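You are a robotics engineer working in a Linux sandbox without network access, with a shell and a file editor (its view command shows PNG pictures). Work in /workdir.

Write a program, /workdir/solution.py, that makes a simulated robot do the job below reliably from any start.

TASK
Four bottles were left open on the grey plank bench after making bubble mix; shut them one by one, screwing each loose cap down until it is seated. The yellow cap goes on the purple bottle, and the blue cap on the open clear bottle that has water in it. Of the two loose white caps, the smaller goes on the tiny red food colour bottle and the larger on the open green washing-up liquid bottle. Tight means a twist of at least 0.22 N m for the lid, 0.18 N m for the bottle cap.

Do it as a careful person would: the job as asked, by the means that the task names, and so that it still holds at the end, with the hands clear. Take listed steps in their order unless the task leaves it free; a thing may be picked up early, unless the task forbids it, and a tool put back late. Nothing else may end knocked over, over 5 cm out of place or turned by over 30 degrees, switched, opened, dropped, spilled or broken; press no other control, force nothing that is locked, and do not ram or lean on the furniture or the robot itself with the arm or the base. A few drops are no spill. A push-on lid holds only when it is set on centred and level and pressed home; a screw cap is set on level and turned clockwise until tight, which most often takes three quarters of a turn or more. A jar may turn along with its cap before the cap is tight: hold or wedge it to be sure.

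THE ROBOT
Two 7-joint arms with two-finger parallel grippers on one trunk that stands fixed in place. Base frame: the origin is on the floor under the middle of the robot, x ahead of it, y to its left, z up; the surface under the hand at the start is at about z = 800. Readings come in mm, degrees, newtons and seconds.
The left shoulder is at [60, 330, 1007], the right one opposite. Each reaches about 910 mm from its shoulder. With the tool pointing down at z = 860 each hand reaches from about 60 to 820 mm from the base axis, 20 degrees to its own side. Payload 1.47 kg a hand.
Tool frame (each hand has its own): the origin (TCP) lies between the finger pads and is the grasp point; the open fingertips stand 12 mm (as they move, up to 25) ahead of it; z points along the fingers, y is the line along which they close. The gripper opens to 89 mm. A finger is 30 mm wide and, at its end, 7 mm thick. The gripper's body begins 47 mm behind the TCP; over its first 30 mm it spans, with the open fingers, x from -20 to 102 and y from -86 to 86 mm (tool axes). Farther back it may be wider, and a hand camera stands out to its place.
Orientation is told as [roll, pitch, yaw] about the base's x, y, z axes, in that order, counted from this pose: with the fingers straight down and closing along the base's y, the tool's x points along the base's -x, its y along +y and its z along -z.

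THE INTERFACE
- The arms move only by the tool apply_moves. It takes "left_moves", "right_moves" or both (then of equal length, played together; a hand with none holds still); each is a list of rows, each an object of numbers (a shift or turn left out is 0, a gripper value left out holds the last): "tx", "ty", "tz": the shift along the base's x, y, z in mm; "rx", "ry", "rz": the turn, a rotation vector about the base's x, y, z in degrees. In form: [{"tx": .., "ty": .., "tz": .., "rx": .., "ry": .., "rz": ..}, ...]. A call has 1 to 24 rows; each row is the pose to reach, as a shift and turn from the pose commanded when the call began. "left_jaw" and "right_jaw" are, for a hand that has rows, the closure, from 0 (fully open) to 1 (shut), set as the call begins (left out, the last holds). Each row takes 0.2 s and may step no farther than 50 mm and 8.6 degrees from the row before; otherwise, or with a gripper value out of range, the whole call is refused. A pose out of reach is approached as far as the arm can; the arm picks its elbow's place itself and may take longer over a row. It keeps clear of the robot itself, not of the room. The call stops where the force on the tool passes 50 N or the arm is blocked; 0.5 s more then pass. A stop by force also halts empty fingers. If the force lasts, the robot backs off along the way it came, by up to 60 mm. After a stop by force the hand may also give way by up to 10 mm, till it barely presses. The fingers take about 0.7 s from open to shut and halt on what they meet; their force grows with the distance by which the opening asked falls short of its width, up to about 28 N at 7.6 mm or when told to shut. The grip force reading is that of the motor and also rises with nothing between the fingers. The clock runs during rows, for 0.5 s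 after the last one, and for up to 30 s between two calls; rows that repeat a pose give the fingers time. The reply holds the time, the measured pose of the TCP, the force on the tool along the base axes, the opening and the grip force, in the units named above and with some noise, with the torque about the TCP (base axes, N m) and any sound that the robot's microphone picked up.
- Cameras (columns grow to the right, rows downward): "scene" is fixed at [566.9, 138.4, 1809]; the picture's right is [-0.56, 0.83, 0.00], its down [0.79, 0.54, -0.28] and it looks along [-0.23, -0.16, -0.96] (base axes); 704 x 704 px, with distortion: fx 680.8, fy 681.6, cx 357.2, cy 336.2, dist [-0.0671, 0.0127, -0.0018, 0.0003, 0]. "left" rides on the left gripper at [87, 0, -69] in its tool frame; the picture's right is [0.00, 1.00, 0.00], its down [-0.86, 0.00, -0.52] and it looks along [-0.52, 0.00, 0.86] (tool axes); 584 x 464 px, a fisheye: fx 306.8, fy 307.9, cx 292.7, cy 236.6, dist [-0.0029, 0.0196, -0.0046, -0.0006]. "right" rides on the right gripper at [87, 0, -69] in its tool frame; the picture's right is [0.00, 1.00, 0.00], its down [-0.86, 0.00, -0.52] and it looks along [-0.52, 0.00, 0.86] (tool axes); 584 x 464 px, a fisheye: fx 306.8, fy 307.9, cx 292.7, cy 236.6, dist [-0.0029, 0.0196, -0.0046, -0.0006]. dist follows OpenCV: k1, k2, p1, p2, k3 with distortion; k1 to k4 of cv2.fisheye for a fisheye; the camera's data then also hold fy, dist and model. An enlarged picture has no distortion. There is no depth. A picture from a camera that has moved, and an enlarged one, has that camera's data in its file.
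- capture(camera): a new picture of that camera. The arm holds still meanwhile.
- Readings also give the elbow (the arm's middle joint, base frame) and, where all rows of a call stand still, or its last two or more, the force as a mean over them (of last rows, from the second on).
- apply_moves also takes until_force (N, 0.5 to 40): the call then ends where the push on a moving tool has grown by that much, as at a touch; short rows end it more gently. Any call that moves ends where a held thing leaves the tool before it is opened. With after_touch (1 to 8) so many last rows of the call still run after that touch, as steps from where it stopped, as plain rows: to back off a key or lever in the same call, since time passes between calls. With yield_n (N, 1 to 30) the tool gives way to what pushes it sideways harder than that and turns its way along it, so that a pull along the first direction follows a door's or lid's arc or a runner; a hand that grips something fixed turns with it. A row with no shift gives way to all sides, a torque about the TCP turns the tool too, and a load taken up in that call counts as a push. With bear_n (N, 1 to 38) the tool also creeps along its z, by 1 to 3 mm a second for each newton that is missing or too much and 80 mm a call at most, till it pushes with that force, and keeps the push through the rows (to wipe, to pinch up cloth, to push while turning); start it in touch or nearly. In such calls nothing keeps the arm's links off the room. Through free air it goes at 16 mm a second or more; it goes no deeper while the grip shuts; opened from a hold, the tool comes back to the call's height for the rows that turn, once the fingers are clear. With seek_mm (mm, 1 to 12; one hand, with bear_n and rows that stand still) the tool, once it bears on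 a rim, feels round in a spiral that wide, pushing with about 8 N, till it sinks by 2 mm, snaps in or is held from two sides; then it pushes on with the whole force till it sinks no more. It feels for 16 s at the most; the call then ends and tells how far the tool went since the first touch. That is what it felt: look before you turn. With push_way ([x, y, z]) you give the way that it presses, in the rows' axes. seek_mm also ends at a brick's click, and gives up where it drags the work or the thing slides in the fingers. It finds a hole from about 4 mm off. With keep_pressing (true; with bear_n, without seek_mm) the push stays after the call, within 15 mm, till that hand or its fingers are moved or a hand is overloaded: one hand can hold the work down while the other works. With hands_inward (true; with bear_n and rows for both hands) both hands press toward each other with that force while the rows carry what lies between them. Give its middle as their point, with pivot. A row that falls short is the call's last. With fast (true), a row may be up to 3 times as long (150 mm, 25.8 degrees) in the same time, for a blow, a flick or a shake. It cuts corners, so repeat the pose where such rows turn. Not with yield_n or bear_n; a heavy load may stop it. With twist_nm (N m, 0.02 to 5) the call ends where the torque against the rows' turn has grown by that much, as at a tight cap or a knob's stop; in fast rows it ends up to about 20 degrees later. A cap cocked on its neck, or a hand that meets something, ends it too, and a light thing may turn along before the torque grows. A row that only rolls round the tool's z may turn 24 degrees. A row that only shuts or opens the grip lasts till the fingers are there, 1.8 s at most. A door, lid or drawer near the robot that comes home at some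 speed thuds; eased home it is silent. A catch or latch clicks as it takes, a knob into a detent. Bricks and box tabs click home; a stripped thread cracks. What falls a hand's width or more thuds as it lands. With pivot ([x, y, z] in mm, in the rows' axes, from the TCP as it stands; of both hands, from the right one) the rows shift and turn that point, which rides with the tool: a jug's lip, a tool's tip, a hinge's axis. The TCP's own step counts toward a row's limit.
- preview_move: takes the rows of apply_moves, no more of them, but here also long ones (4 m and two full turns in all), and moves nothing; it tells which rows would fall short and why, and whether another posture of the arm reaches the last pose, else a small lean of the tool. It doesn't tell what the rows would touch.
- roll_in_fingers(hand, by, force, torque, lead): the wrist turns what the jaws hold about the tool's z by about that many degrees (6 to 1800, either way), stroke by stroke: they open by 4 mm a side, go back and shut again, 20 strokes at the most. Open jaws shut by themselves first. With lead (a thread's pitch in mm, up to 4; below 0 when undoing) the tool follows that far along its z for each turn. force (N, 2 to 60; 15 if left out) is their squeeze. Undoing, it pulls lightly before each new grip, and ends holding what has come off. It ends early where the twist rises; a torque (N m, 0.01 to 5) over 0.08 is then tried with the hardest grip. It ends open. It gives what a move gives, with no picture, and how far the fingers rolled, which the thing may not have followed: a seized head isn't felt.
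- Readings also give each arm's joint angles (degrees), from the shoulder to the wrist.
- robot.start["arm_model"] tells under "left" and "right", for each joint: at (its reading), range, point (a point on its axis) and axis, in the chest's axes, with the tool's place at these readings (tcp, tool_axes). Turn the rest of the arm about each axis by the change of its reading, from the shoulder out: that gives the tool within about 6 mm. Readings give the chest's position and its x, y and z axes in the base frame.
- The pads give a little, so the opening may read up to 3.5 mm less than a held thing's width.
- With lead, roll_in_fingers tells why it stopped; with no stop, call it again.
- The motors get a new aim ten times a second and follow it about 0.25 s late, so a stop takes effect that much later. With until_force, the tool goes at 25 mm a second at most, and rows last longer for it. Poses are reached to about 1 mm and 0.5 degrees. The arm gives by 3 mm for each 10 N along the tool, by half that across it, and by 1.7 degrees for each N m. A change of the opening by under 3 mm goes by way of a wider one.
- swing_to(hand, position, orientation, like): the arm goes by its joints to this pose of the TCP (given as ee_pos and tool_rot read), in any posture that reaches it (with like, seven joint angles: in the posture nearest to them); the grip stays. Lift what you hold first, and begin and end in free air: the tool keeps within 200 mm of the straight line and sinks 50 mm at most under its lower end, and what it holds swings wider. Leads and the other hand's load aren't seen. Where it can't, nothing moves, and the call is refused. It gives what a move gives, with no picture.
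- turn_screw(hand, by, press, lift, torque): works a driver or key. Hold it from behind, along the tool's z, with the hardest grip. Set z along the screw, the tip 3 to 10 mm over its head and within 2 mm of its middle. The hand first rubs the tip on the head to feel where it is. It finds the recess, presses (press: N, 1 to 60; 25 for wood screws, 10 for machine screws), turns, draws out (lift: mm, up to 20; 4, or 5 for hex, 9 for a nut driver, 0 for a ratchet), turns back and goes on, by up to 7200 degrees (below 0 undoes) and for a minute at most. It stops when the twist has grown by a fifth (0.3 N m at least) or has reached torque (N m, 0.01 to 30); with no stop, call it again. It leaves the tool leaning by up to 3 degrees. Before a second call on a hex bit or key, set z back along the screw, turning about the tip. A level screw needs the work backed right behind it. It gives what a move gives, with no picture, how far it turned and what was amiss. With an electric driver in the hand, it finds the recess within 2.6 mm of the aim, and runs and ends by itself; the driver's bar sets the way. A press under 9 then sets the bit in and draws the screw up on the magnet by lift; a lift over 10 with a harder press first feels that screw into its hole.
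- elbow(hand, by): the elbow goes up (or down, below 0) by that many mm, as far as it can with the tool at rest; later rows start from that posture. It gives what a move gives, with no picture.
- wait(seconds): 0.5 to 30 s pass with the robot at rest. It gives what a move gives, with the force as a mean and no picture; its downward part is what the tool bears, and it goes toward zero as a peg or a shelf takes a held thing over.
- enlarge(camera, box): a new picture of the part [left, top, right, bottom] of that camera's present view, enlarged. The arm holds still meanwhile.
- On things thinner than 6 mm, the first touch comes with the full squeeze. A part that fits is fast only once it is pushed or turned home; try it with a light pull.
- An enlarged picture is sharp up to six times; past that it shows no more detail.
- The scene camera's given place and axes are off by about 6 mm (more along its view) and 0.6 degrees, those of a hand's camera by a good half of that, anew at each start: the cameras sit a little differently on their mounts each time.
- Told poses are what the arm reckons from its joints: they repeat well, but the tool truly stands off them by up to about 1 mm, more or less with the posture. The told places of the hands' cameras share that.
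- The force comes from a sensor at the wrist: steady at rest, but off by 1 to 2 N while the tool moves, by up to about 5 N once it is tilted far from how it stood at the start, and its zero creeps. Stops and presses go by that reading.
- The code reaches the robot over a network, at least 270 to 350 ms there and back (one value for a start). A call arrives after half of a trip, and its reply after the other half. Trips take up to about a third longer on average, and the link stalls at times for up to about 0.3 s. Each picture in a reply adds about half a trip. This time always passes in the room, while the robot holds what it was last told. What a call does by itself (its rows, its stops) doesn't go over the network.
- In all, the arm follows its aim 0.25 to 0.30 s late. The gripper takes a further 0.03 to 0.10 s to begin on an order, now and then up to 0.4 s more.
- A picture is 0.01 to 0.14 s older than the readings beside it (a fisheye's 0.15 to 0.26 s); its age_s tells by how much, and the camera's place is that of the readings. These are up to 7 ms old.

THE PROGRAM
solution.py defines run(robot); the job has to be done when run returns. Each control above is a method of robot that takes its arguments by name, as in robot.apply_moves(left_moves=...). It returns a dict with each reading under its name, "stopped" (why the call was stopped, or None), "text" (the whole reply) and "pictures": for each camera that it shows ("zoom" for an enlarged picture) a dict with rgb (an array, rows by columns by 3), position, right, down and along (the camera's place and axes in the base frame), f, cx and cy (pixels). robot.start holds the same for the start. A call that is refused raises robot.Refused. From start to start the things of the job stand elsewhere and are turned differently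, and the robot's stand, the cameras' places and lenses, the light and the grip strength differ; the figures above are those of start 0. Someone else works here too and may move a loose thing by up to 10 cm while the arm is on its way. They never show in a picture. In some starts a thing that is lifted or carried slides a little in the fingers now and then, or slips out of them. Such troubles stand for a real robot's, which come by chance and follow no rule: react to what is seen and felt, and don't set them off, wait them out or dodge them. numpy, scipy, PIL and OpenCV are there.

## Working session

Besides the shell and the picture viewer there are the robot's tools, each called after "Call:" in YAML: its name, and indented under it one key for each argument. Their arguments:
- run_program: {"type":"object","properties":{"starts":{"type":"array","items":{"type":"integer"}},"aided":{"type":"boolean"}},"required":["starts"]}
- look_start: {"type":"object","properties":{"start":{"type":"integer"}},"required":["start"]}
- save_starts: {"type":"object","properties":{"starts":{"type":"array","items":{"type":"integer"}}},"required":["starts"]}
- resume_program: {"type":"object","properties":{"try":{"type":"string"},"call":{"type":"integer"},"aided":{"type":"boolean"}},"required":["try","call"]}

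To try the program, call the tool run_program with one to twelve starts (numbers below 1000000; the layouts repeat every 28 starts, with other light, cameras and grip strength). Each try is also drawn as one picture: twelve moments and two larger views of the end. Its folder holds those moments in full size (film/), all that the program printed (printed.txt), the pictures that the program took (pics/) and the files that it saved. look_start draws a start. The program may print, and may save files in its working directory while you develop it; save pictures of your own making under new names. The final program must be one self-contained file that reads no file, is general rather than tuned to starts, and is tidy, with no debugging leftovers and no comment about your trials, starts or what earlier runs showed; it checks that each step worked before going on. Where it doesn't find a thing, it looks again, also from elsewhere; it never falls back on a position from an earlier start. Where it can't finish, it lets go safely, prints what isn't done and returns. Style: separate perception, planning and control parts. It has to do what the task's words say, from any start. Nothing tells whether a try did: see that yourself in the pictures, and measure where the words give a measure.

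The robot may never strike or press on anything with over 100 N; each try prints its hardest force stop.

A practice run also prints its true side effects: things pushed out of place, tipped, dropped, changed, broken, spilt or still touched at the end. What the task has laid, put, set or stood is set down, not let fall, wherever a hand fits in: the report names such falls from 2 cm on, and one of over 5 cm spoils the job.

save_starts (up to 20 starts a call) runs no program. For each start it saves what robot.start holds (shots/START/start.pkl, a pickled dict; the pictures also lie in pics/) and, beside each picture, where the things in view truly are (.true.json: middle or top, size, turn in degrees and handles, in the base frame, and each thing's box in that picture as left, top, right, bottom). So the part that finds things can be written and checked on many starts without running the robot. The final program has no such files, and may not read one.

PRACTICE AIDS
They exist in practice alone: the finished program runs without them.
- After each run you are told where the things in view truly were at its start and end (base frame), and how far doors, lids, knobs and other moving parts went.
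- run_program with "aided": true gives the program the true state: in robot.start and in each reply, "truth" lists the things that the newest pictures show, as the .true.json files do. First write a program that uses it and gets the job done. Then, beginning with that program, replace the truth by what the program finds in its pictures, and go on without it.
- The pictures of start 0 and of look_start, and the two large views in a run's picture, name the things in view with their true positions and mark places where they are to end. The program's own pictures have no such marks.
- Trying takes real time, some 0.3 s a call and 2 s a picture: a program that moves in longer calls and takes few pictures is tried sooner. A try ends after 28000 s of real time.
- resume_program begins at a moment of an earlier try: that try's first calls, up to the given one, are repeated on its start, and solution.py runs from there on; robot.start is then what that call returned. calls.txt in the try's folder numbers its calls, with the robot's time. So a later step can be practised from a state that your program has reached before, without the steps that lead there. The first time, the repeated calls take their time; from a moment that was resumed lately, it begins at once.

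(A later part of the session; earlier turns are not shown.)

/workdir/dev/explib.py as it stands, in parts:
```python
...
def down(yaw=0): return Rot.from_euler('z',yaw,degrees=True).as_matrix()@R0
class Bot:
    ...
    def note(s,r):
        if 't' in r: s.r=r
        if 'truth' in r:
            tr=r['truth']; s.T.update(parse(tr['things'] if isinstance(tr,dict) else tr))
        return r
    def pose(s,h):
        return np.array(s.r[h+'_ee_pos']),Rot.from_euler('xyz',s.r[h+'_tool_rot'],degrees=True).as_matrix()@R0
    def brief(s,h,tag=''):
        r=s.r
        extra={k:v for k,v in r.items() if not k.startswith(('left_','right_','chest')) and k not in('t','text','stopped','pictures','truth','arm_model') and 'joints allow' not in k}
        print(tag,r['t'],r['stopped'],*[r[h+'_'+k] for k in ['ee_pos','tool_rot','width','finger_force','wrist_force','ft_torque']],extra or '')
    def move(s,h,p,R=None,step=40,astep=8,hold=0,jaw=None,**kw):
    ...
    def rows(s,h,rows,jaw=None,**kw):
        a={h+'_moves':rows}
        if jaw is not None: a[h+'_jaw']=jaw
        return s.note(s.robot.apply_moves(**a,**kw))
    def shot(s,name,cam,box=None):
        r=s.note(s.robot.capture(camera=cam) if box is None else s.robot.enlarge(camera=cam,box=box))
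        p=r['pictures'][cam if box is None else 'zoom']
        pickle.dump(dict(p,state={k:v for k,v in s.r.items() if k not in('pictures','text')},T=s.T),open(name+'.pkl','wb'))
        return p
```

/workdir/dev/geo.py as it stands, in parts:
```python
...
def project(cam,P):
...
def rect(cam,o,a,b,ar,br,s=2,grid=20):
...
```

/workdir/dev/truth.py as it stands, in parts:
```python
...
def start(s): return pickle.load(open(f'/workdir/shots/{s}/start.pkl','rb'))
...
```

Call:
run_program:
  starts: [2]
  aided: true

```text
start 2: the program ran to its end; ended at 135 s after 32 calls; force stops 0; side effects: none; picture: runs/005_start2/film.png
truly, at the start (base frame, mm): food colour bottle middle [574.0, 210.0, 836.0], turned -22.0 degrees; washing-up liquid bottle middle [652.0, 35.0, 881.0], turned 17.0 degrees; empty plastic bottle middle [498.0, -18.0, 892.0], turned 136.0 degrees; bubble mix bottle middle [492.0, -239.0, 866.0], turned 69.0 degrees; lid middle [390.0, 200.0, 808.0], turned -90.0 degrees; bottle cap middle [390.0, -230.0, 807.0], turned -90.0 degrees; lid middle [390.0, 60.0, 808.0], turned -90.0 degrees; lid middle [390.0, -90.0, 808.0], turned -90.0 degrees
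truly, at the end (base frame, mm): food colour bottle middle [574.0, 210.0, 836.0], turned -22.0 degrees; washing-up liquid bottle middle [652.0, 35.0, 881.0], turned 17.0 degrees; empty plastic bottle middle [498.0, -18.0, 892.0], turned 136.0 degrees; bubble mix bottle middle [492.0, -242.0, 866.0], turned 95.0 degrees; lid middle [492.0, -242.0, 931.0], turned -90.0 degrees; bottle cap middle [390.0, -230.0, 807.0], turned -90.0 degrees; shallow bowl middle [760.0, -220.0, 822.0], turned -90.0 degrees; lid middle [390.0, 200.0, 808.0], turned -90.0 degrees; teaspoon middle [720.0, -360.0, 807.0], turned -10.0 degrees; lid middle [390.0, 60.0, 808.0], turned -90.0 degrees; sponge middle [610.0, -550.0, 816.0]
': [492.0, -239.0, 867.0], 'size': [54.0, 54.0, 133.0], 'yaw': 69.0, 'tilt': 0, 'foot_top_z': [800.0, 933.0]}
roll 28.4 None [492.3, -239.1, 950.0] [0.1, -0.1, -90.0] 53.6 0.0 [0.3, -0.2, -0.1] [0.03, 0.04, -0.01] {'fingers rolled': 90.0, 'strokes': 2}
[493.0, -238.0, 931.0] 180.0 0 [493.0, -238.0, 866.0] -18.0
roll 37.0 None [492.9, -239.3, 950.0] [0.0, -0.2, 179.9] 53.6 0.0 [0.5, 0.0, -0.3] [0.0, 0.07, 0.0] {'fingers rolled': 90.0, 'strokes': 2}
[494.0, -239.0, 931.0] 90.0 0 [494.0, -239.0, 866.0] -104.0
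roll 45.4 None [492.5, -239.8, 949.9] [0.1, 0.0, 89.9] 53.6 0.1 [0.1, -0.2, -0.2] [0.02, 0.03, 0.0] {'fingers rolled': 90.0, 'strokes': 2}
[493.0, -241.0, 931.0] 0.0 0 [493.0, -241.0, 866.0] 174.0
roll 60.2 None [492.1, -240.3, 950.0] [-0.1, -0.1, 60.1] 53.6 0.0 [-0.3, -0.1, -0.2] [0.01, -0.05, 0.0] {'fingers rolled': 90.0, 'strokes': 2}
[493.0, -240.0, 931.0] -90.0 0 [493.0, -240.0, 866.0] 89.0
roll 81.6 None [493.2, -240.5, 950.0] [0.2, -0.1, 89.9] 52.9 0.1 [0.1, -0.1, -0.5] [0.02, 0.02, 0.0] {'fingers rolled': 90.0, 'strokes': 2}
[493.0, -240.0, 931.0] -180.0 0 [493.0, -240.0, 866.0] 1.0
roll 96.5 None [493.1, -240.8, 949.9] [0.3, 0.0, 59.9] 53.6 0.1 [-0.3, 0.2, -0.6] [-0.03, -0.04, -0.01] {'fingers rolled': 90.0, 'strokes': 2}
[493.0, -240.0, 931.0] 90.0 0 [493.0, -240.0, 866.0] -86.0
roll 118.3 None [492.9, -240.9, 949.6] [0.6, -0.1, 89.6] 52.9 0.1 [-0.2, -0.1, -0.5] [0.01, -0.04, -0.01] {'fingers rolled': 90.0, 'strokes': 2}
[493.0, -241.0, 931.0] 0.0 0 [493.0, -241.0, 866.0] -177.0
roll 133.1 None [492.6, -241.6, 949.4] [0.5, 0.0, 59.4] 53.6 0.0 [-0.1, 0.2, -0.7] [-0.03, -0.02, -0.01] {'fingers rolled': 90.0, 'strokes': 2}
[492.0, -242.0, 931.0] -90.0 0 [492.0, -242.0, 866.0] 95.0
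t: 133.1
left_ee_pos: [356.6, 161.0, 1157.0]
left_tool_rot: [0.0, 0.0, 0.0]
left_wrist_force: [-0.4, 0.2, 0.2]
left_mean force: [-0.16, 0.31, 0.32]
left_ft_torque: [-0.02, -0.06, 0.0]
left_width: 88.9
left_finger_force: 0.1
left_joint angles: [60.3, -26.0, -21.5, 108.3, -9.3, 96.0, -140.3]
left_elbow: [35.1, 413.1, 1292.2]
right_ee_pos: [492.6, -241.6, 949.4]
right_tool_rot: [0.5, 0.0, 59.4]
right_wrist_force: [-0.1, 0.2, -0.7]
right_mean force: [-0.26, 0.05, -0.7]
right_ft_torque: [-0.03, -0.02, -0.01]
right_width: 53.6
right_finger_force: 0.0
right_joint angles: [10.6, -3.9, 0.8, 124.3, 0.4, 60.0, 131.8]
right_elbow: [92.1, -322.9, 1303.1]
chest position: [0.0, 0.1, 1006.9]
chest axes: [[1.0, 0.0, 0.0], [0.0, 1.0, 0.0], [0.0, 0.0, 1.0]]
fingers rolled: 90.0
strokes: 2
```

```bash
cd /workdir; head -8 runs/005_start2/printed.txt | cut -c1-400; cat > dev/mp.py <<'E'
import pickle,sys,cv2,numpy as np
# usage: mp.py dir ncols size names...
d,nc,sz=sys.argv[1],int(sys.argv[2]),int(sys.argv[3])
ims=[]
for n in sys.argv[4:]:
    im=cv2.imread(f'{d}/{n}')[...,::-1] if n.endswith('.png') else pickle.load(open(f'{d}/{n}.pkl','rb'))['rgb']
    k=sz/max(im.shape[:2]); im=cv2.resize(np.ascontiguousarray(im),None,fx=k,fy=k,interpolation=cv2.INTER_AREA)
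    o=np.zeros((sz,sz,3),np.uint8); o[:im.shape[0],:im.shape[1]]=im[:sz,:sz]; cv2.putText(o,n,(5,15),0,0.5,(255,255,0)); ims.append(o)
while len(ims)%nc: ims.append(ims[0]*0)
cv2.imwrite('/workdir/dev/o.png',np.vstack([np.hstack(ims[i:i+nc]) for i in range(0,len(ims),nc)])[...,::-1])
E
python3 dev/mp.py runs/005_start2 3 500 neck neckz cap over on r0
```

```text
<class 'list'>
down 9.1 None [389.7, -90.5, 827.2] [0.0, 0.0, 0.0] 52.9 0.0 [0.1, -0.3, -0.1] [0.04, 0.02, -0.01] 
grip 11.1 None [389.8, -90.5, 827.2] [0.0, 0.0, 0.1] 35.6 22.6 [0.2, -0.1, -0.1] [0.02, 0.02, -0.01] 
{'name': 'lid', 'centre': [492.0, -239.0, 955.0], 'size': [36.0, 36.0, 16.0], 'yaw': -90.0, 'tilt': 0, 'foot_top_z': [947.0, 963.0]}
touch 20.3 stopped in row 8 (right hand): the force on the tool changed by as much as was asked; the commanded pose now lies on the row's line, as far along as the tool got [492.1, -238.9, 950.8] [0.1, 0.2, -0.1] 35.6 22.3 [0.2, -0.1, 0.0] [0.0, -0.04, 0.0] {'stopped in row 8 (right hand)': "the force on the tool changed by as much as was asked; the commanded pose now lies on the row's line, as fa
{'name': 'lid', 'centre': [492.0, -239.0, 932.0], 'size': [36.0, 36.0, 16.0], 'yaw': -90.0, 'tilt': 1, 'foot_top_z': [923.0, 940.0]} {'name': 'bubble mix bottle', 'centre': [492.0, -239.0, 867.0], 'size': [54.0, 54.0, 133.0], 'yaw': 69.0, 'tilt': 0, 'foot_top_z': [800.0, 933.0]}
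roll 28.4 None [492.3, -239.1, 950.0] [0.1, -0.1, -90.0] 53.6 0.0 [0.3, -0.2, -0.1] [0.03, 0.04, -0.01] {'fingers rolled': 90.0, 'strokes': 2}
[493.0, -238.0, 931.0] 180.0 0 [493.0, -238.0, 866.0] -18.0
```

View /workdir/dev/o.png

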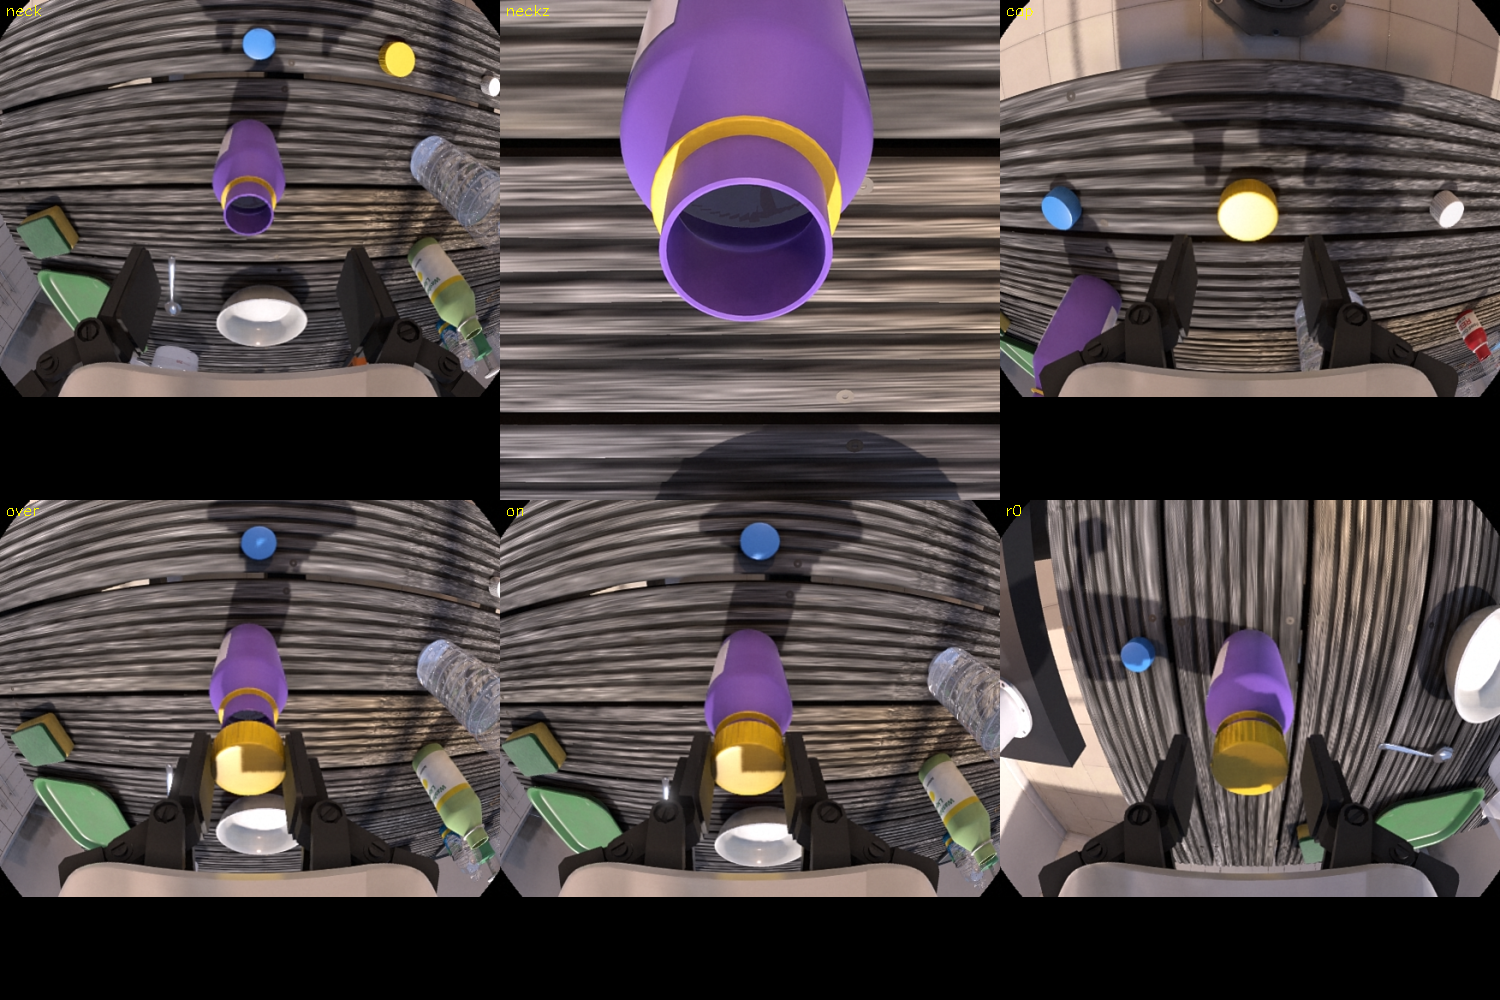

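```bash
cd /workdir; cat runs/005_start2/calls.txt | head -18 | tr '\n' ';'; sed -i 's/print(tag,r\[.t.\],r\[.stopped.\],/print(tag,r["t"],(r["stopped"] or "")[:90],/; s/and .joints allow. not in k/and "joints allow" not in k and "stopped" not in k/' dev/explib.py; cat dev/explib.py > solution.py; cat >> solution.py <<'E'
def run(robot):
    b=Bot(robot); h='right'
    b.rows(h,[{}]); p,R=b.pose(h)
    for k in range(14):
        r=b.rows(h,[{}]*3+[{'rz':-10.*i} for i in range(1,7)]+[{'rz':-60.}]*2,jaw=1,bear_n=[8,8,8,8,12,12,16,16,20,20,25,25,30,30][k],twist_nm=0.3); b.brief(h,'roll')
        b.shot('r%d'%k,h); print('    ',b.T['yellow']['centre'],b.T['yellow']['yaw'],b.T['yellow']['tilt'],b.T['purple']['centre'],b.T['purple']['yaw'])
        b.rows(h,[{}],jaw=0.45)
        b.move(h,p,R,astep=20)
        b.rows(h,[{}],jaw=1)
    print(r['text'][-500:])
    b.rows(h,[{}],jaw=0.3)
    b.move(h,p+[0,0,60],None)
E
```

```text
1 2.1 s apply_moves;2 2.6 s capture;3 3.1 s enlarge;4 5.2 s apply_moves;5 7.2 s apply_moves;6 7.6 s capture;7 9.1 s apply_moves;8 11.1 s apply_moves;9 13.2 s apply_moves;10 13.6 s capture;11 15.7 s apply_moves;12 17.2 s apply_moves;13 17.6 s capture;14 20.3 s apply_moves;15 20.7 s capture;16 28.4 s roll_in_fingers;17 28.8 s capture;18 37.0 s roll_in_fingers;
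```

Call:
resume_program:
  try: "005_start2"
  call: 15
  aided: true

```text
start 2: the program crashed; ended at 54 s after 20 calls; force stops 0; side effects: none; picture: runs/006_start2/film.png
truly, at the start (base frame, mm): food colour bottle middle [574.0, 210.0, 836.0], turned -22.0 degrees; washing-up liquid bottle middle [652.0, 35.0, 881.0], turned 17.0 degrees; empty plastic bottle middle [498.0, -18.0, 892.0], turned 136.0 degrees; bubble mix bottle middle [492.0, -239.0, 866.0], turned 69.0 degrees; lid middle [390.0, 200.0, 808.0], turned -90.0 degrees; bottle cap middle [390.0, -230.0, 807.0], turned -90.0 degrees; lid middle [390.0, 60.0, 808.0], turned -90.0 degrees; lid middle [390.0, -90.0, 808.0], turned -90.0 degrees
truly, at the end (base frame, mm): food colour bottle middle [574.0, 210.0, 836.0], turned -22.0 degrees; washing-up liquid bottle middle [652.0, 35.0, 881.0], turned 17.0 degrees; empty plastic bottle middle [498.0, -18.0, 892.0], turned 136.0 degrees; bubble mix bottle middle [495.0, -246.0, 866.0], turned 13.0 degrees; lid middle [495.0, -246.0, 929.0], turned 31.0 degrees; bottle cap middle [390.0, -230.0, 807.0], turned -90.0 degrees; shallow bowl middle [760.0, -220.0, 822.0], turned -90.0 degrees; teaspoon middle [720.0, -360.0, 807.0], turned -10.0 degrees; lid middle [390.0, 60.0, 808.0], turned -90.0 degrees; lid middle [390.0, 200.0, 808.0], turned -90.0 degrees; sponge middle [610.0, -550.0, 816.0]
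roll 25.1  [493.5, -237.6, 950.0] [0.2, -0.2, -59.6] 35.6 22.4 [0.5, 0.4, 7.4] [-0.09, -0.02, 0.02] 
     [494.0, -237.0, 931.0] -150.0 0 [494.0, -237.0, 867.0] 57.0
roll 33.5  [493.1, -239.2, 945.8] [0.3, 0.2, -60.2] 35.6 22.6 [1.0, 0.7, 7.7] [-0.07, 0.01, 0.01] 
     [495.0, -242.0, 931.0] 150.0 2 [496.0, -240.0, 867.0] 42.0
roll 42.9  [492.5, -239.8, 944.9] [0.1, 0.2, -60.3] 35.3 22.9 [1.2, 0.3, 9.0] [-0.07, -0.1, 0.02] 
     [497.0, -247.0, 930.0] 90.0 1 [498.0, -246.0, 867.0] 20.0
roll 51.2  [491.1, -237.9, 944.2] [0.3, 0.2, -60.1] 35.6 23.1 [1.0, 2.1, 7.6] [0.17, -0.32, 0.04] 
     [496.0, -246.0, 930.0] 31.0 1 [496.0, -246.0, 867.0] 13.0
Traceback (most recent call last):
  File "solution.py", line 53, in run
    b.move(h,p,R,astep=20)
    ~~~~~~^^^^^^^^^^^^^^^^
  File "solution.py", line 35, in move
    r=s.note(s.robot.apply_moves(**a,**kw))
             ~~~~~~~~~~~~~~~~~~~^^^^^^^^^^
Refused: row 1 steps farther than a row can; nothing moved
```

```bash
cd /workdir; ls . dev runs; cat > dev/kin.py <<'E'
import numpy as np
from scipy.spatial.transform import Rotation as Rot
R0=np.diag([-1.,1.,-1.])
def rodrigues(a,t):
    K=np.array([[0,-a[2],a[1]],[a[2],0,-a[0]],[-a[1],a[0],0]])
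    return np.eye(3)+np.sin(t)*K+(1-np.cos(t))*K@K
class Chain:
    def __init__(s,start,h):
        m=start['arm_model'][h]; c=np.array(start['chest position']); A=np.array(start['chest axes']).T
        s.at=np.array(m['at']); s.rng=np.array(m['range']); s.pt=np.array(m['point'])@A.T+c
        s.ax=np.array(m['axis'])@A.T; s.ax/=np.linalg.norm(s.ax,axis=1)[:,None]
        s.tcp=A@np.array(m['tcp'])+c; s.R=A@np.array(m['tool_axes']).T
    def fk(s,q):
        R=np.eye(3); t=np.zeros(3); P=[];A=[]
        for i in range(7):
            P.append(R@s.pt[i]+t); A.append(R@s.ax[i])
            Ri=rodrigues(s.ax[i],np.radians(q[i]-s.at[i]))
            t=t+R@(s.pt[i]-Ri@s.pt[i]); R=R@Ri
        return R@s.tcp+t,R@s.R,np.array(P),np.array(A)
E
cat > dev/t2.py <<'E'
import sys; sys.path.insert(0,'dev')
from kin import *; from truth import *
np.set_printoptions(precision=2,suppress=True)
for s in [0,6]:
  for h in ['left','right']:
    c=Chain(start(s),h); p,R,P,A=c.fk(np.zeros(7)); print(s,h,p,R.ravel()); print(np.c_[P,A])
c=Chain(start(2),'left'); print(c.fk([0.5, 20.7, 18.7, 96.1, 92.3, 70.9, 153.0])[:3])
for s in range(0,40,3):
    d=start(s); print(s,d['left_joint angles'],d['right_joint angles'])
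E
python3 dev/t2.py
```

```text
.:
dev
pics
runs
shots
solution.py
start0

dev:
explib.py
geo.py
m_left_0.png
m_left_18.png
m_left_27.png
m_left_9.png
m_right_0.png
m_right_18.png
m_right_27.png
m_right_9.png
m_scene_0.png
m_scene_18.png
m_scene_27.png
m_scene_9.png
mont.py
mp.py
o.png
summ.py
t1.py
truth.py

runs:
003_start0
004_start2
005_start2
006_start2
0 left [ -40.94  329.9  1889.16] [-1. -0. -0.  0. -1.  0. -0.  0.  1.]
[[  59.97  329.99 1006.9     0.      0.     -1.  ]
 [  59.97  329.99 1006.9     0.      1.      0.  ]
 [  59.92  330.   1299.87   -0.      0.     -1.  ]
 [ 112.49  329.92 1299.93    0.      1.      0.  ]
 [  35.04  329.95 1642.38    0.      0.     -1.  ]
 [  35.04  329.95 1642.38    0.      1.     -0.  ]
 [ -40.96  329.96 1739.35    0.     -0.     -1.  ]]
0 right [ -41.05 -330.07 1889.17] [-1. -0.  0.  0. -1. -0.  0. -0.  1.]
[[  59.83 -330.01 1006.9     0.      0.      1.  ]
 [  59.83 -330.01 1006.9     0.      1.      0.  ]
 [  59.87 -329.98 1299.89    0.      0.      1.  ]
 [ 112.4  -330.04 1299.9     0.      1.      0.  ]
 [  34.96 -329.99 1642.35    0.     -0.      1.  ]
 [  34.96 -329.99 1642.35    0.      1.      0.  ]
 [ -41.06 -330.02 1739.37    0.     -0.      1.  ]]
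6 left [ -40.88  329.78 1889.29] [-1. -0.  0.  0. -1. -0.  0. -0.  1.]
[[  60.17  329.79 1007.1     0.      0.     -1.  ]
 [  60.17  329.79 1007.1     0.      1.      0.  ]
 [  60.16  329.75 1300.14   -0.     -0.     -1.  ]
 [ 112.72  329.77 1300.05    0.      1.      0.  ]
 [  35.15  329.78 1642.49   -0.      0.     -1.  ]
 [  35.15  329.78 1642.49    0.      1.      0.  ]
 [ -40.87  329.81 1739.49   -0.      0.     -1.  ]]
6 right [ -41.11 -330.15 1889.46] [-1. -0. -0.  0. -1. -0. -0. -0.  1.]
[[  60.03 -330.21 1007.1     0.      0.      1.  ]
 [  60.03 -330.21 1007.1     0.      1.      0.  ]
 [  60.01 -330.18 1300.04   -0.     -0.      1.  ]
 [ 112.51 -330.21 1300.06    0.      1.      0.  ]
 [  34.94 -330.21 1642.61   -0.     -0.      1.  ]
 [  34.94 -330.21 1642.61    0.      1.     -0.  ]
 [ -41.04 -330.18 1739.66   -0.     -0.      1.  ]]
(array([ 600.11,  -49.65, 1149.92]), array([[-1., -0.,  0.],
       [-0.,  0., -1.],
       [ 0., -1., -0.]]), array([[  60.07,  330.09, 1006.9 ],
       [  60.07,  330.09, 1006.9 ],
       [ 163.64,  329.15, 1280.96],
       [ 210.02,  311.89, 1263.38],
       [ 532.45,  197.15, 1184.66],
       [ 532.45,  197.15, 1184.66],
       [ 599.99,  100.15, 1149.91]]))
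0 [54.1, -14.7, -16.5, 89.0, -4.3, 105.0, -142.9] [70.0, -30.0, -26.5, 97.0, -13.7, 109.8, -138.1]
3 [46.1, -22.7, -12.2, 99.0, -4.8, 103.2, -146.2] [68.9, -31.0, -27.5, 114.1, -13.7, 93.8, -136.1]
6 [-39.6, -12.4, -1.0, 98.6, -0.1, 93.8, 139.6] [69.5, -33.2, -26.8, 107.6, -14.6, 102.3, -136.6]
9 [85.7, -31.7, -45.4, 103.4, -22.3, 99.4, -139.0] [70.4, -23.9, -27.9, 100.4, -11.1, 100.8, -137.4]
12 [58.7, -28.6, -20.5, 100.9, -10.1, 105.9, -142.3] [48.3, -13.6, -10.5, 95.3, -2.5, 98.0, -142.3]
15 [-49.6, -13.7, 14.0, 101.9, 3.3, 91.5, 144.0] [68.8, -36.7, -26.0, 109.4, -15.6, 103.8, -136.3]
18 [55.7, -19.5, -17.3, 105.1, -5.7, 93.5, -141.0] [70.0, -31.0, -27.0, 104.5, -13.9, 103.3, -136.9]
21 [60.7, -24.0, -21.6, 100.9, -8.8, 101.5, -141.0] [66.7, -27.3, -25.6, 107.6, -11.5, 97.3, -137.9]
24 [-19.7, 8.6, -21.7, 86.1, 3.2, 85.9, 138.5] [69.1, -35.3, -26.1, 106.9, -15.3, 105.1, -136.7]
27 [48.2, -20.6, -11.9, 112.0, -4.2, 88.2, -142.8] [53.9, -19.1, -15.7, 107.0, -5.0, 91.5, -141.2]
30 [85.7, -30.9, -45.5, 102.4, -21.9, 99.6, -139.3] [69.2, -30.3, -27.5, 111.8, -13.5, 95.4, -136.3]
33 [-31.2, 8.1, -8.6, 86.2, 1.2, 85.8, 140.2] [70.4, -25.2, -27.8, 101.5, -11.6, 100.8, -137.3]
36 [45.9, -17.7, -9.2, 106.9, -2.9, 90.7, -143.0] [68.3, -33.2, -27.6, 118.1, -14.7, 92.0, -135.8]
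39 [46.8, -11.8, -9.7, 88.5, -2.1, 103.1, -143.2] [66.6, -27.6, -25.3, 103.5, -11.6, 101.5, -138.5]
```

```bash
cd /workdir; cat dev/explib.py dev/geo.py > solution.py; cat >> solution.py <<'E'
def boxof(cam,P,half):
    u,v=project(cam,P); return [int(u-half),int(v-half),int(u+half),int(v+half)]
def run(robot):
    t0=time.time()
    b=Bot(robot); sc=robot.start['pictures']['scene']
    for n in ['clear','green','red','purple']:
        b.shot('s_'+n,'scene',boxof(sc,b.T[n]['centre'],58))
    b.note(robot.swing_to(hand='right',position=[300,-450,1150],orientation=[0,0,0]))
    h='left'
    for n,z in [('clear',1045),('green',1030),('red',1010)]:
        P=np.array(b.T[n]['centre']); top=[P[0],P[1],b.T[n]['foot_top_z'][1]]
        b.move(h,[P[0],P[1],1060],down()); b.move(h,[P[0],P[1],z],down()); b.brief(h)
        c=b.shot('h_'+n,h); b.shot('z_'+n,h,boxof(c,top,55))
    b.move(h,[450,100,1150],down())
    b.note(robot.swing_to(hand='left',position=[467,-70,1150],orientation=[0,-90,-90])); b.brief(h)
    box=boxof(sc,[467,0,1150],150)
    for j in [0,0.33,0.66]:
        b.rows(h,[{}],jaw=j); b.brief(h); b.shot('flat%d'%(j*100),'scene',box)
    b.rows(h,[{"ry":-22.5*i} for i in range(1,5)]); b.brief(h); b.shot('side','scene',box)
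    b.rows(h,[{"ry":-22.5*i} for i in range(1,5)]); b.brief(h); b.shot('up','scene',box)
    print(time.time()-t0)
E
```

```text
(no output)
```

Call:
run_program:
  starts: [2]
  aided: true

```text
start 2: the program ran to its end; ended at 40 s after 29 calls; force stops 0; side effects: none; picture: runs/007_start2/film.png
truly, at the start (base frame, mm): food colour bottle middle [574.0, 210.0, 836.0], turned -22.0 degrees; washing-up liquid bottle middle [652.0, 35.0, 881.0], turned 17.0 degrees; empty plastic bottle middle [498.0, -18.0, 892.0], turned 136.0 degrees; bubble mix bottle middle [492.0, -239.0, 866.0], turned 69.0 degrees; lid middle [390.0, 200.0, 808.0], turned -90.0 degrees; bottle cap middle [390.0, -230.0, 807.0], turned -90.0 degrees; lid middle [390.0, 60.0, 808.0], turned -90.0 degrees; lid middle [390.0, -90.0, 808.0], turned -90.0 degrees
truly, at the end (base frame, mm): food colour bottle middle [574.0, 210.0, 836.0], turned -22.0 degrees; washing-up liquid bottle middle [652.0, 35.0, 881.0], turned 17.0 degrees; empty plastic bottle middle [498.0, -18.0, 892.0], turned 136.0 degrees; bubble mix bottle middle [492.0, -239.0, 866.0], turned 69.0 degrees; lid middle [390.0, -90.0, 808.0], turned -90.0 degrees; lid middle [390.0, 60.0, 808.0], turned -90.0 degrees; bottle cap middle [390.0, -230.0, 807.0], turned -90.0 degrees; lid middle [390.0, 200.0, 808.0], turned -90.0 degrees
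truly, parts that move: air pump dial turns from 0 (shut) to 90 (open) degrees: 0 at the start, 0 to 0 on the way, 0 at the end
 8.8  [497.0, -17.8, 1045.7] [0.0, 0.0, -0.1] 88.9 0.1 [0.0, 0.1, 0.3] [-0.01, 0.01, 0.0] 
 14.5  [652.8, 35.1, 1030.4] [0.0, 0.0, -0.1] 88.9 0.0 [0.0, -0.1, 0.2] [0.01, 0.0, 0.0] 
 19.2  [573.9, 209.8, 1009.1] [0.0, 0.1, -0.1] 88.9 0.0 [0.2, 0.1, -0.1] [-0.01, 0.03, 0.0] 
 29.1  [466.9, -70.2, 1150.6] [-85.2, -90.0, -5.1] 88.9 0.0 [-1.6, -0.3, 0.2] [0.03, 0.0, 0.23] 
 30.2  [467.1, -70.1, 1150.4] [-80.8, -90.0, -9.4] 88.9 0.0 [-1.3, -0.6, 0.6] [0.09, 0.0, 0.19] 
 32.3  [467.1, -70.1, 1150.5] [-82.0, -90.0, -8.3] 60.1 0.0 [-1.4, -0.2, 0.5] [0.07, 0.0, 0.21] 
 34.4  [467.1, -70.1, 1150.5] [-82.0, -90.0, -8.3] 29.9 0.1 [-1.3, -0.4, 0.3] [0.04, 0.0, 0.19] 
 36.6  [466.9, -70.3, 1150.2] [89.9, 0.0, -179.8] 29.9 0.0 [-1.7, -0.5, 0.1] [0.02, 0.0, 0.28] 
 38.8  [467.1, -70.1, 1150.4] [-151.7, 90.0, -61.6] 29.9 0.1 [-1.2, -0.5, 0.8] [0.1, -0.01, 0.19] 
68.60288977622986
```

```bash
cd /workdir; python3 dev/mp.py runs/007_start2 4 450 s_clear s_green s_red s_purple z_clear z_green z_red h_clear; cp dev/o.png dev/o2.png; cat > dev/t1.py <<'E'
import pickle,sys; sys.path.insert(0,'dev')
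from geo import *
L=lambda n:pickle.load(open(f'runs/007_start2/{n}.pkl','rb'))
ims=[rect(L(n),[467-5,-70+3.5,1150],[0,1,0],[1,0,0],(-40,200),(-120,120),3) for n in ['flat0','flat33','flat66','side']]
cv2.imwrite('dev/o.png',np.vstack([np.hstack(ims[:2]),np.hstack(ims[2:])])[...,::-1])
E
python3 dev/t1.py
```

```text
(no output)
```

View /workdir/dev/o.png

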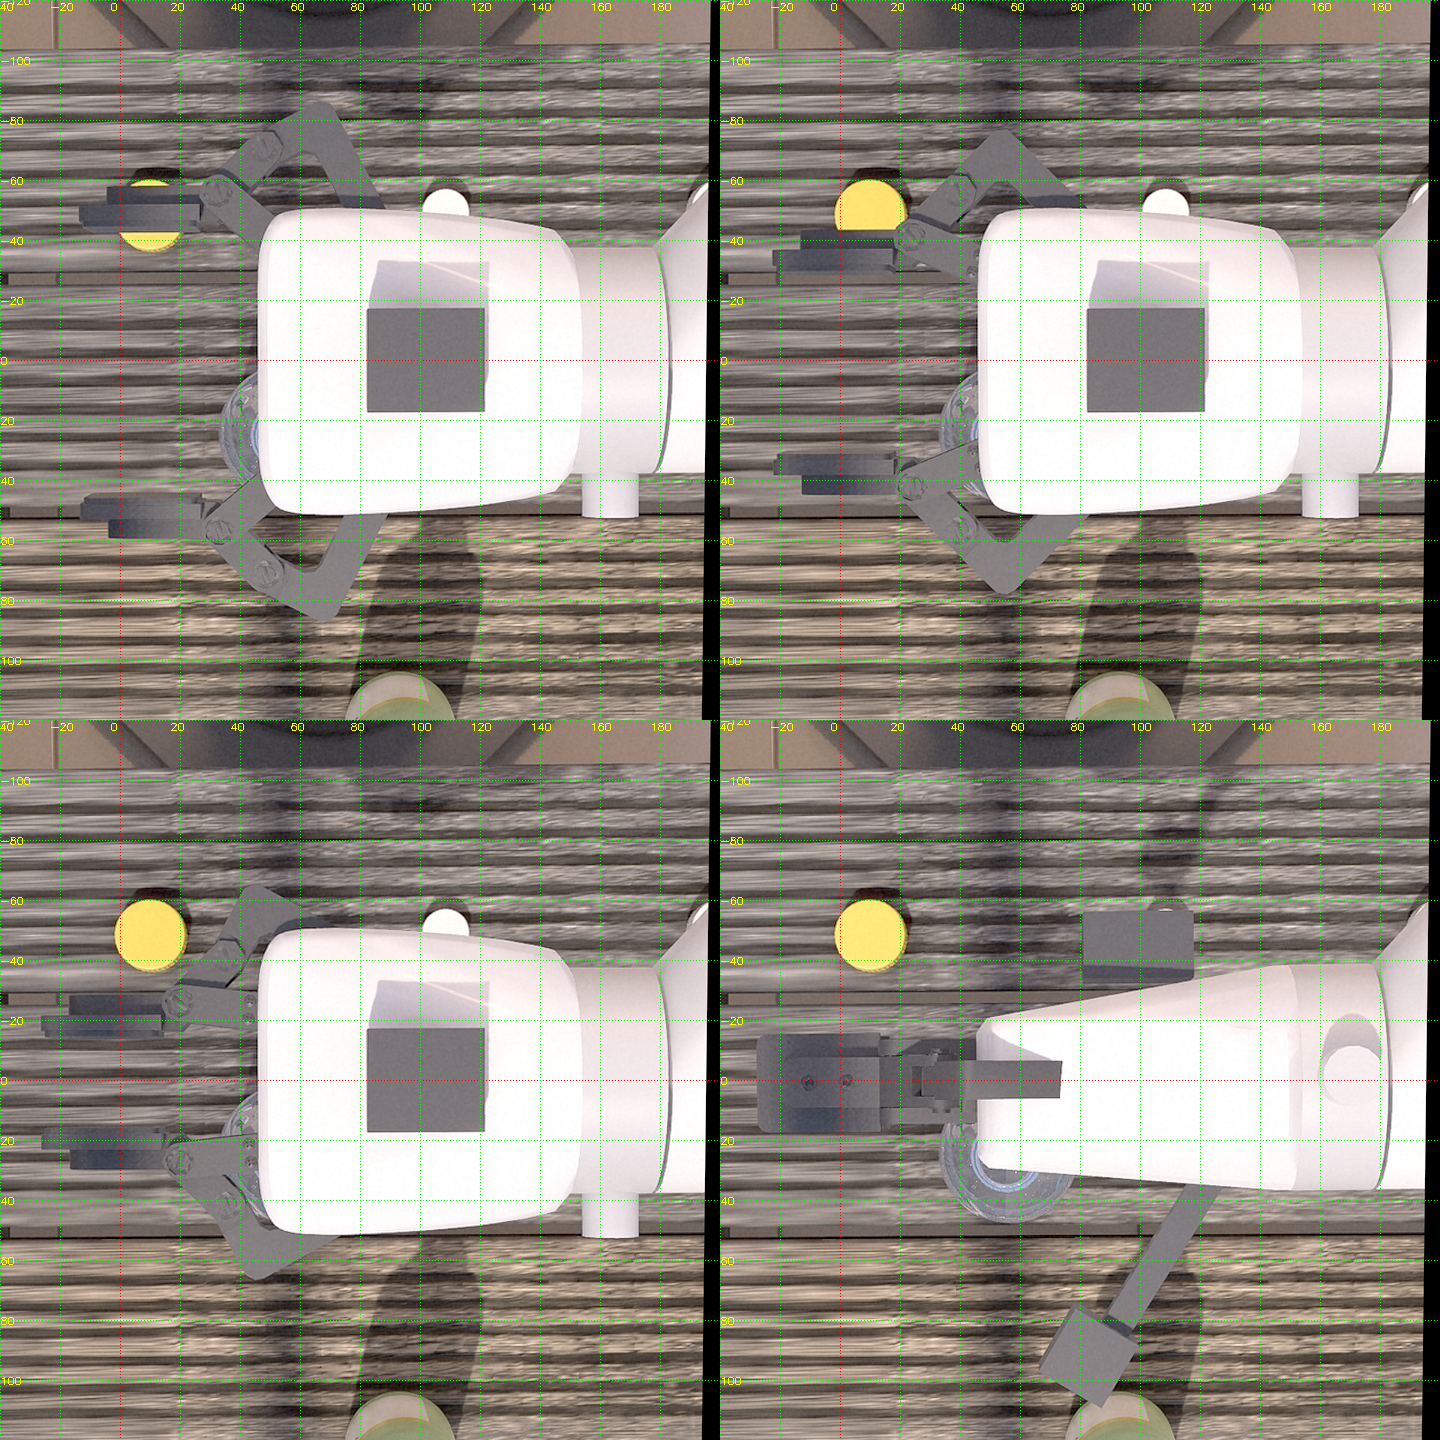

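View /workdir/dev/o2.png

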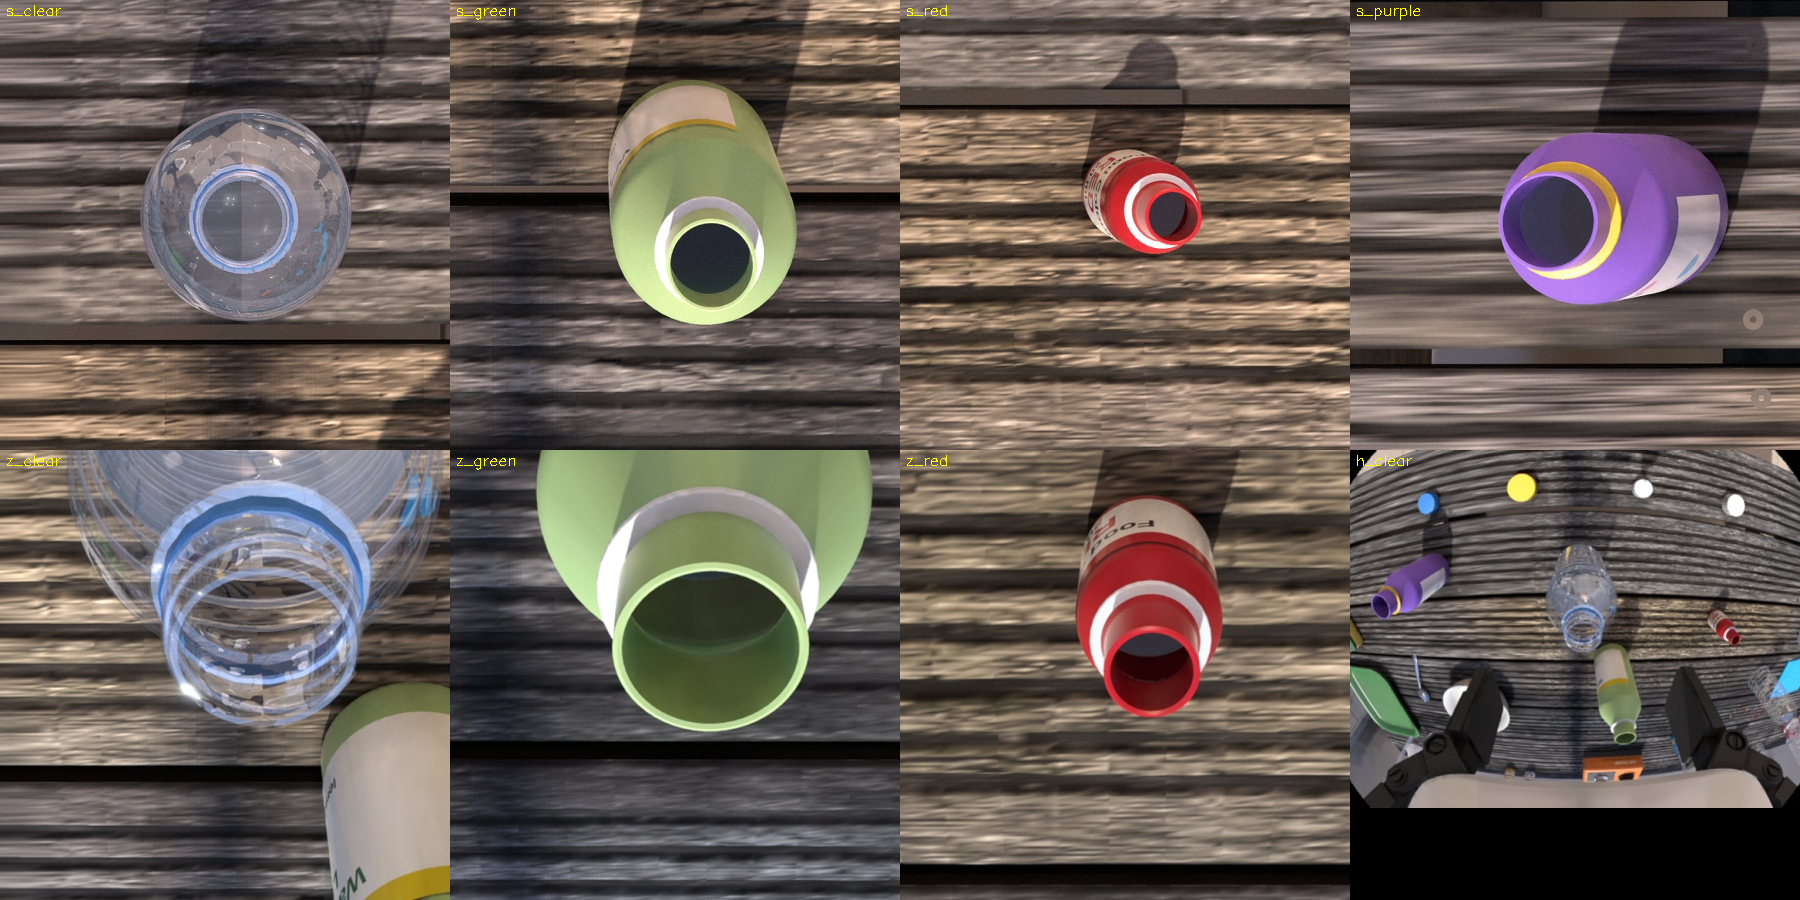

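```bash
cd /workdir; cat > dev/t3.py <<'E'
import pickle,sys; sys.path.insert(0,'dev')
from geo import *
L=lambda r,n:pickle.load(open(f'runs/{r}/{n}.pkl','rb'))
ims=[]
for r,n,k in [('005_start2','neckz','purple'),('007_start2','z_clear','clear'),('007_start2','z_green','green'),('007_start2','z_red','red')]:
    c=L(r,n); t=c['T'][k]
    ims.append(rect(c,[*t['centre'][:2],t['foot_top_z'][1]],[0,1,0],[1,0,0],(-25,25),(-35,25),8,grid=5))
cv2.imwrite('dev/o.png',np.hstack(ims)[...,::-1])
E
python3 dev/t3.py
```

```text
(no output)
```

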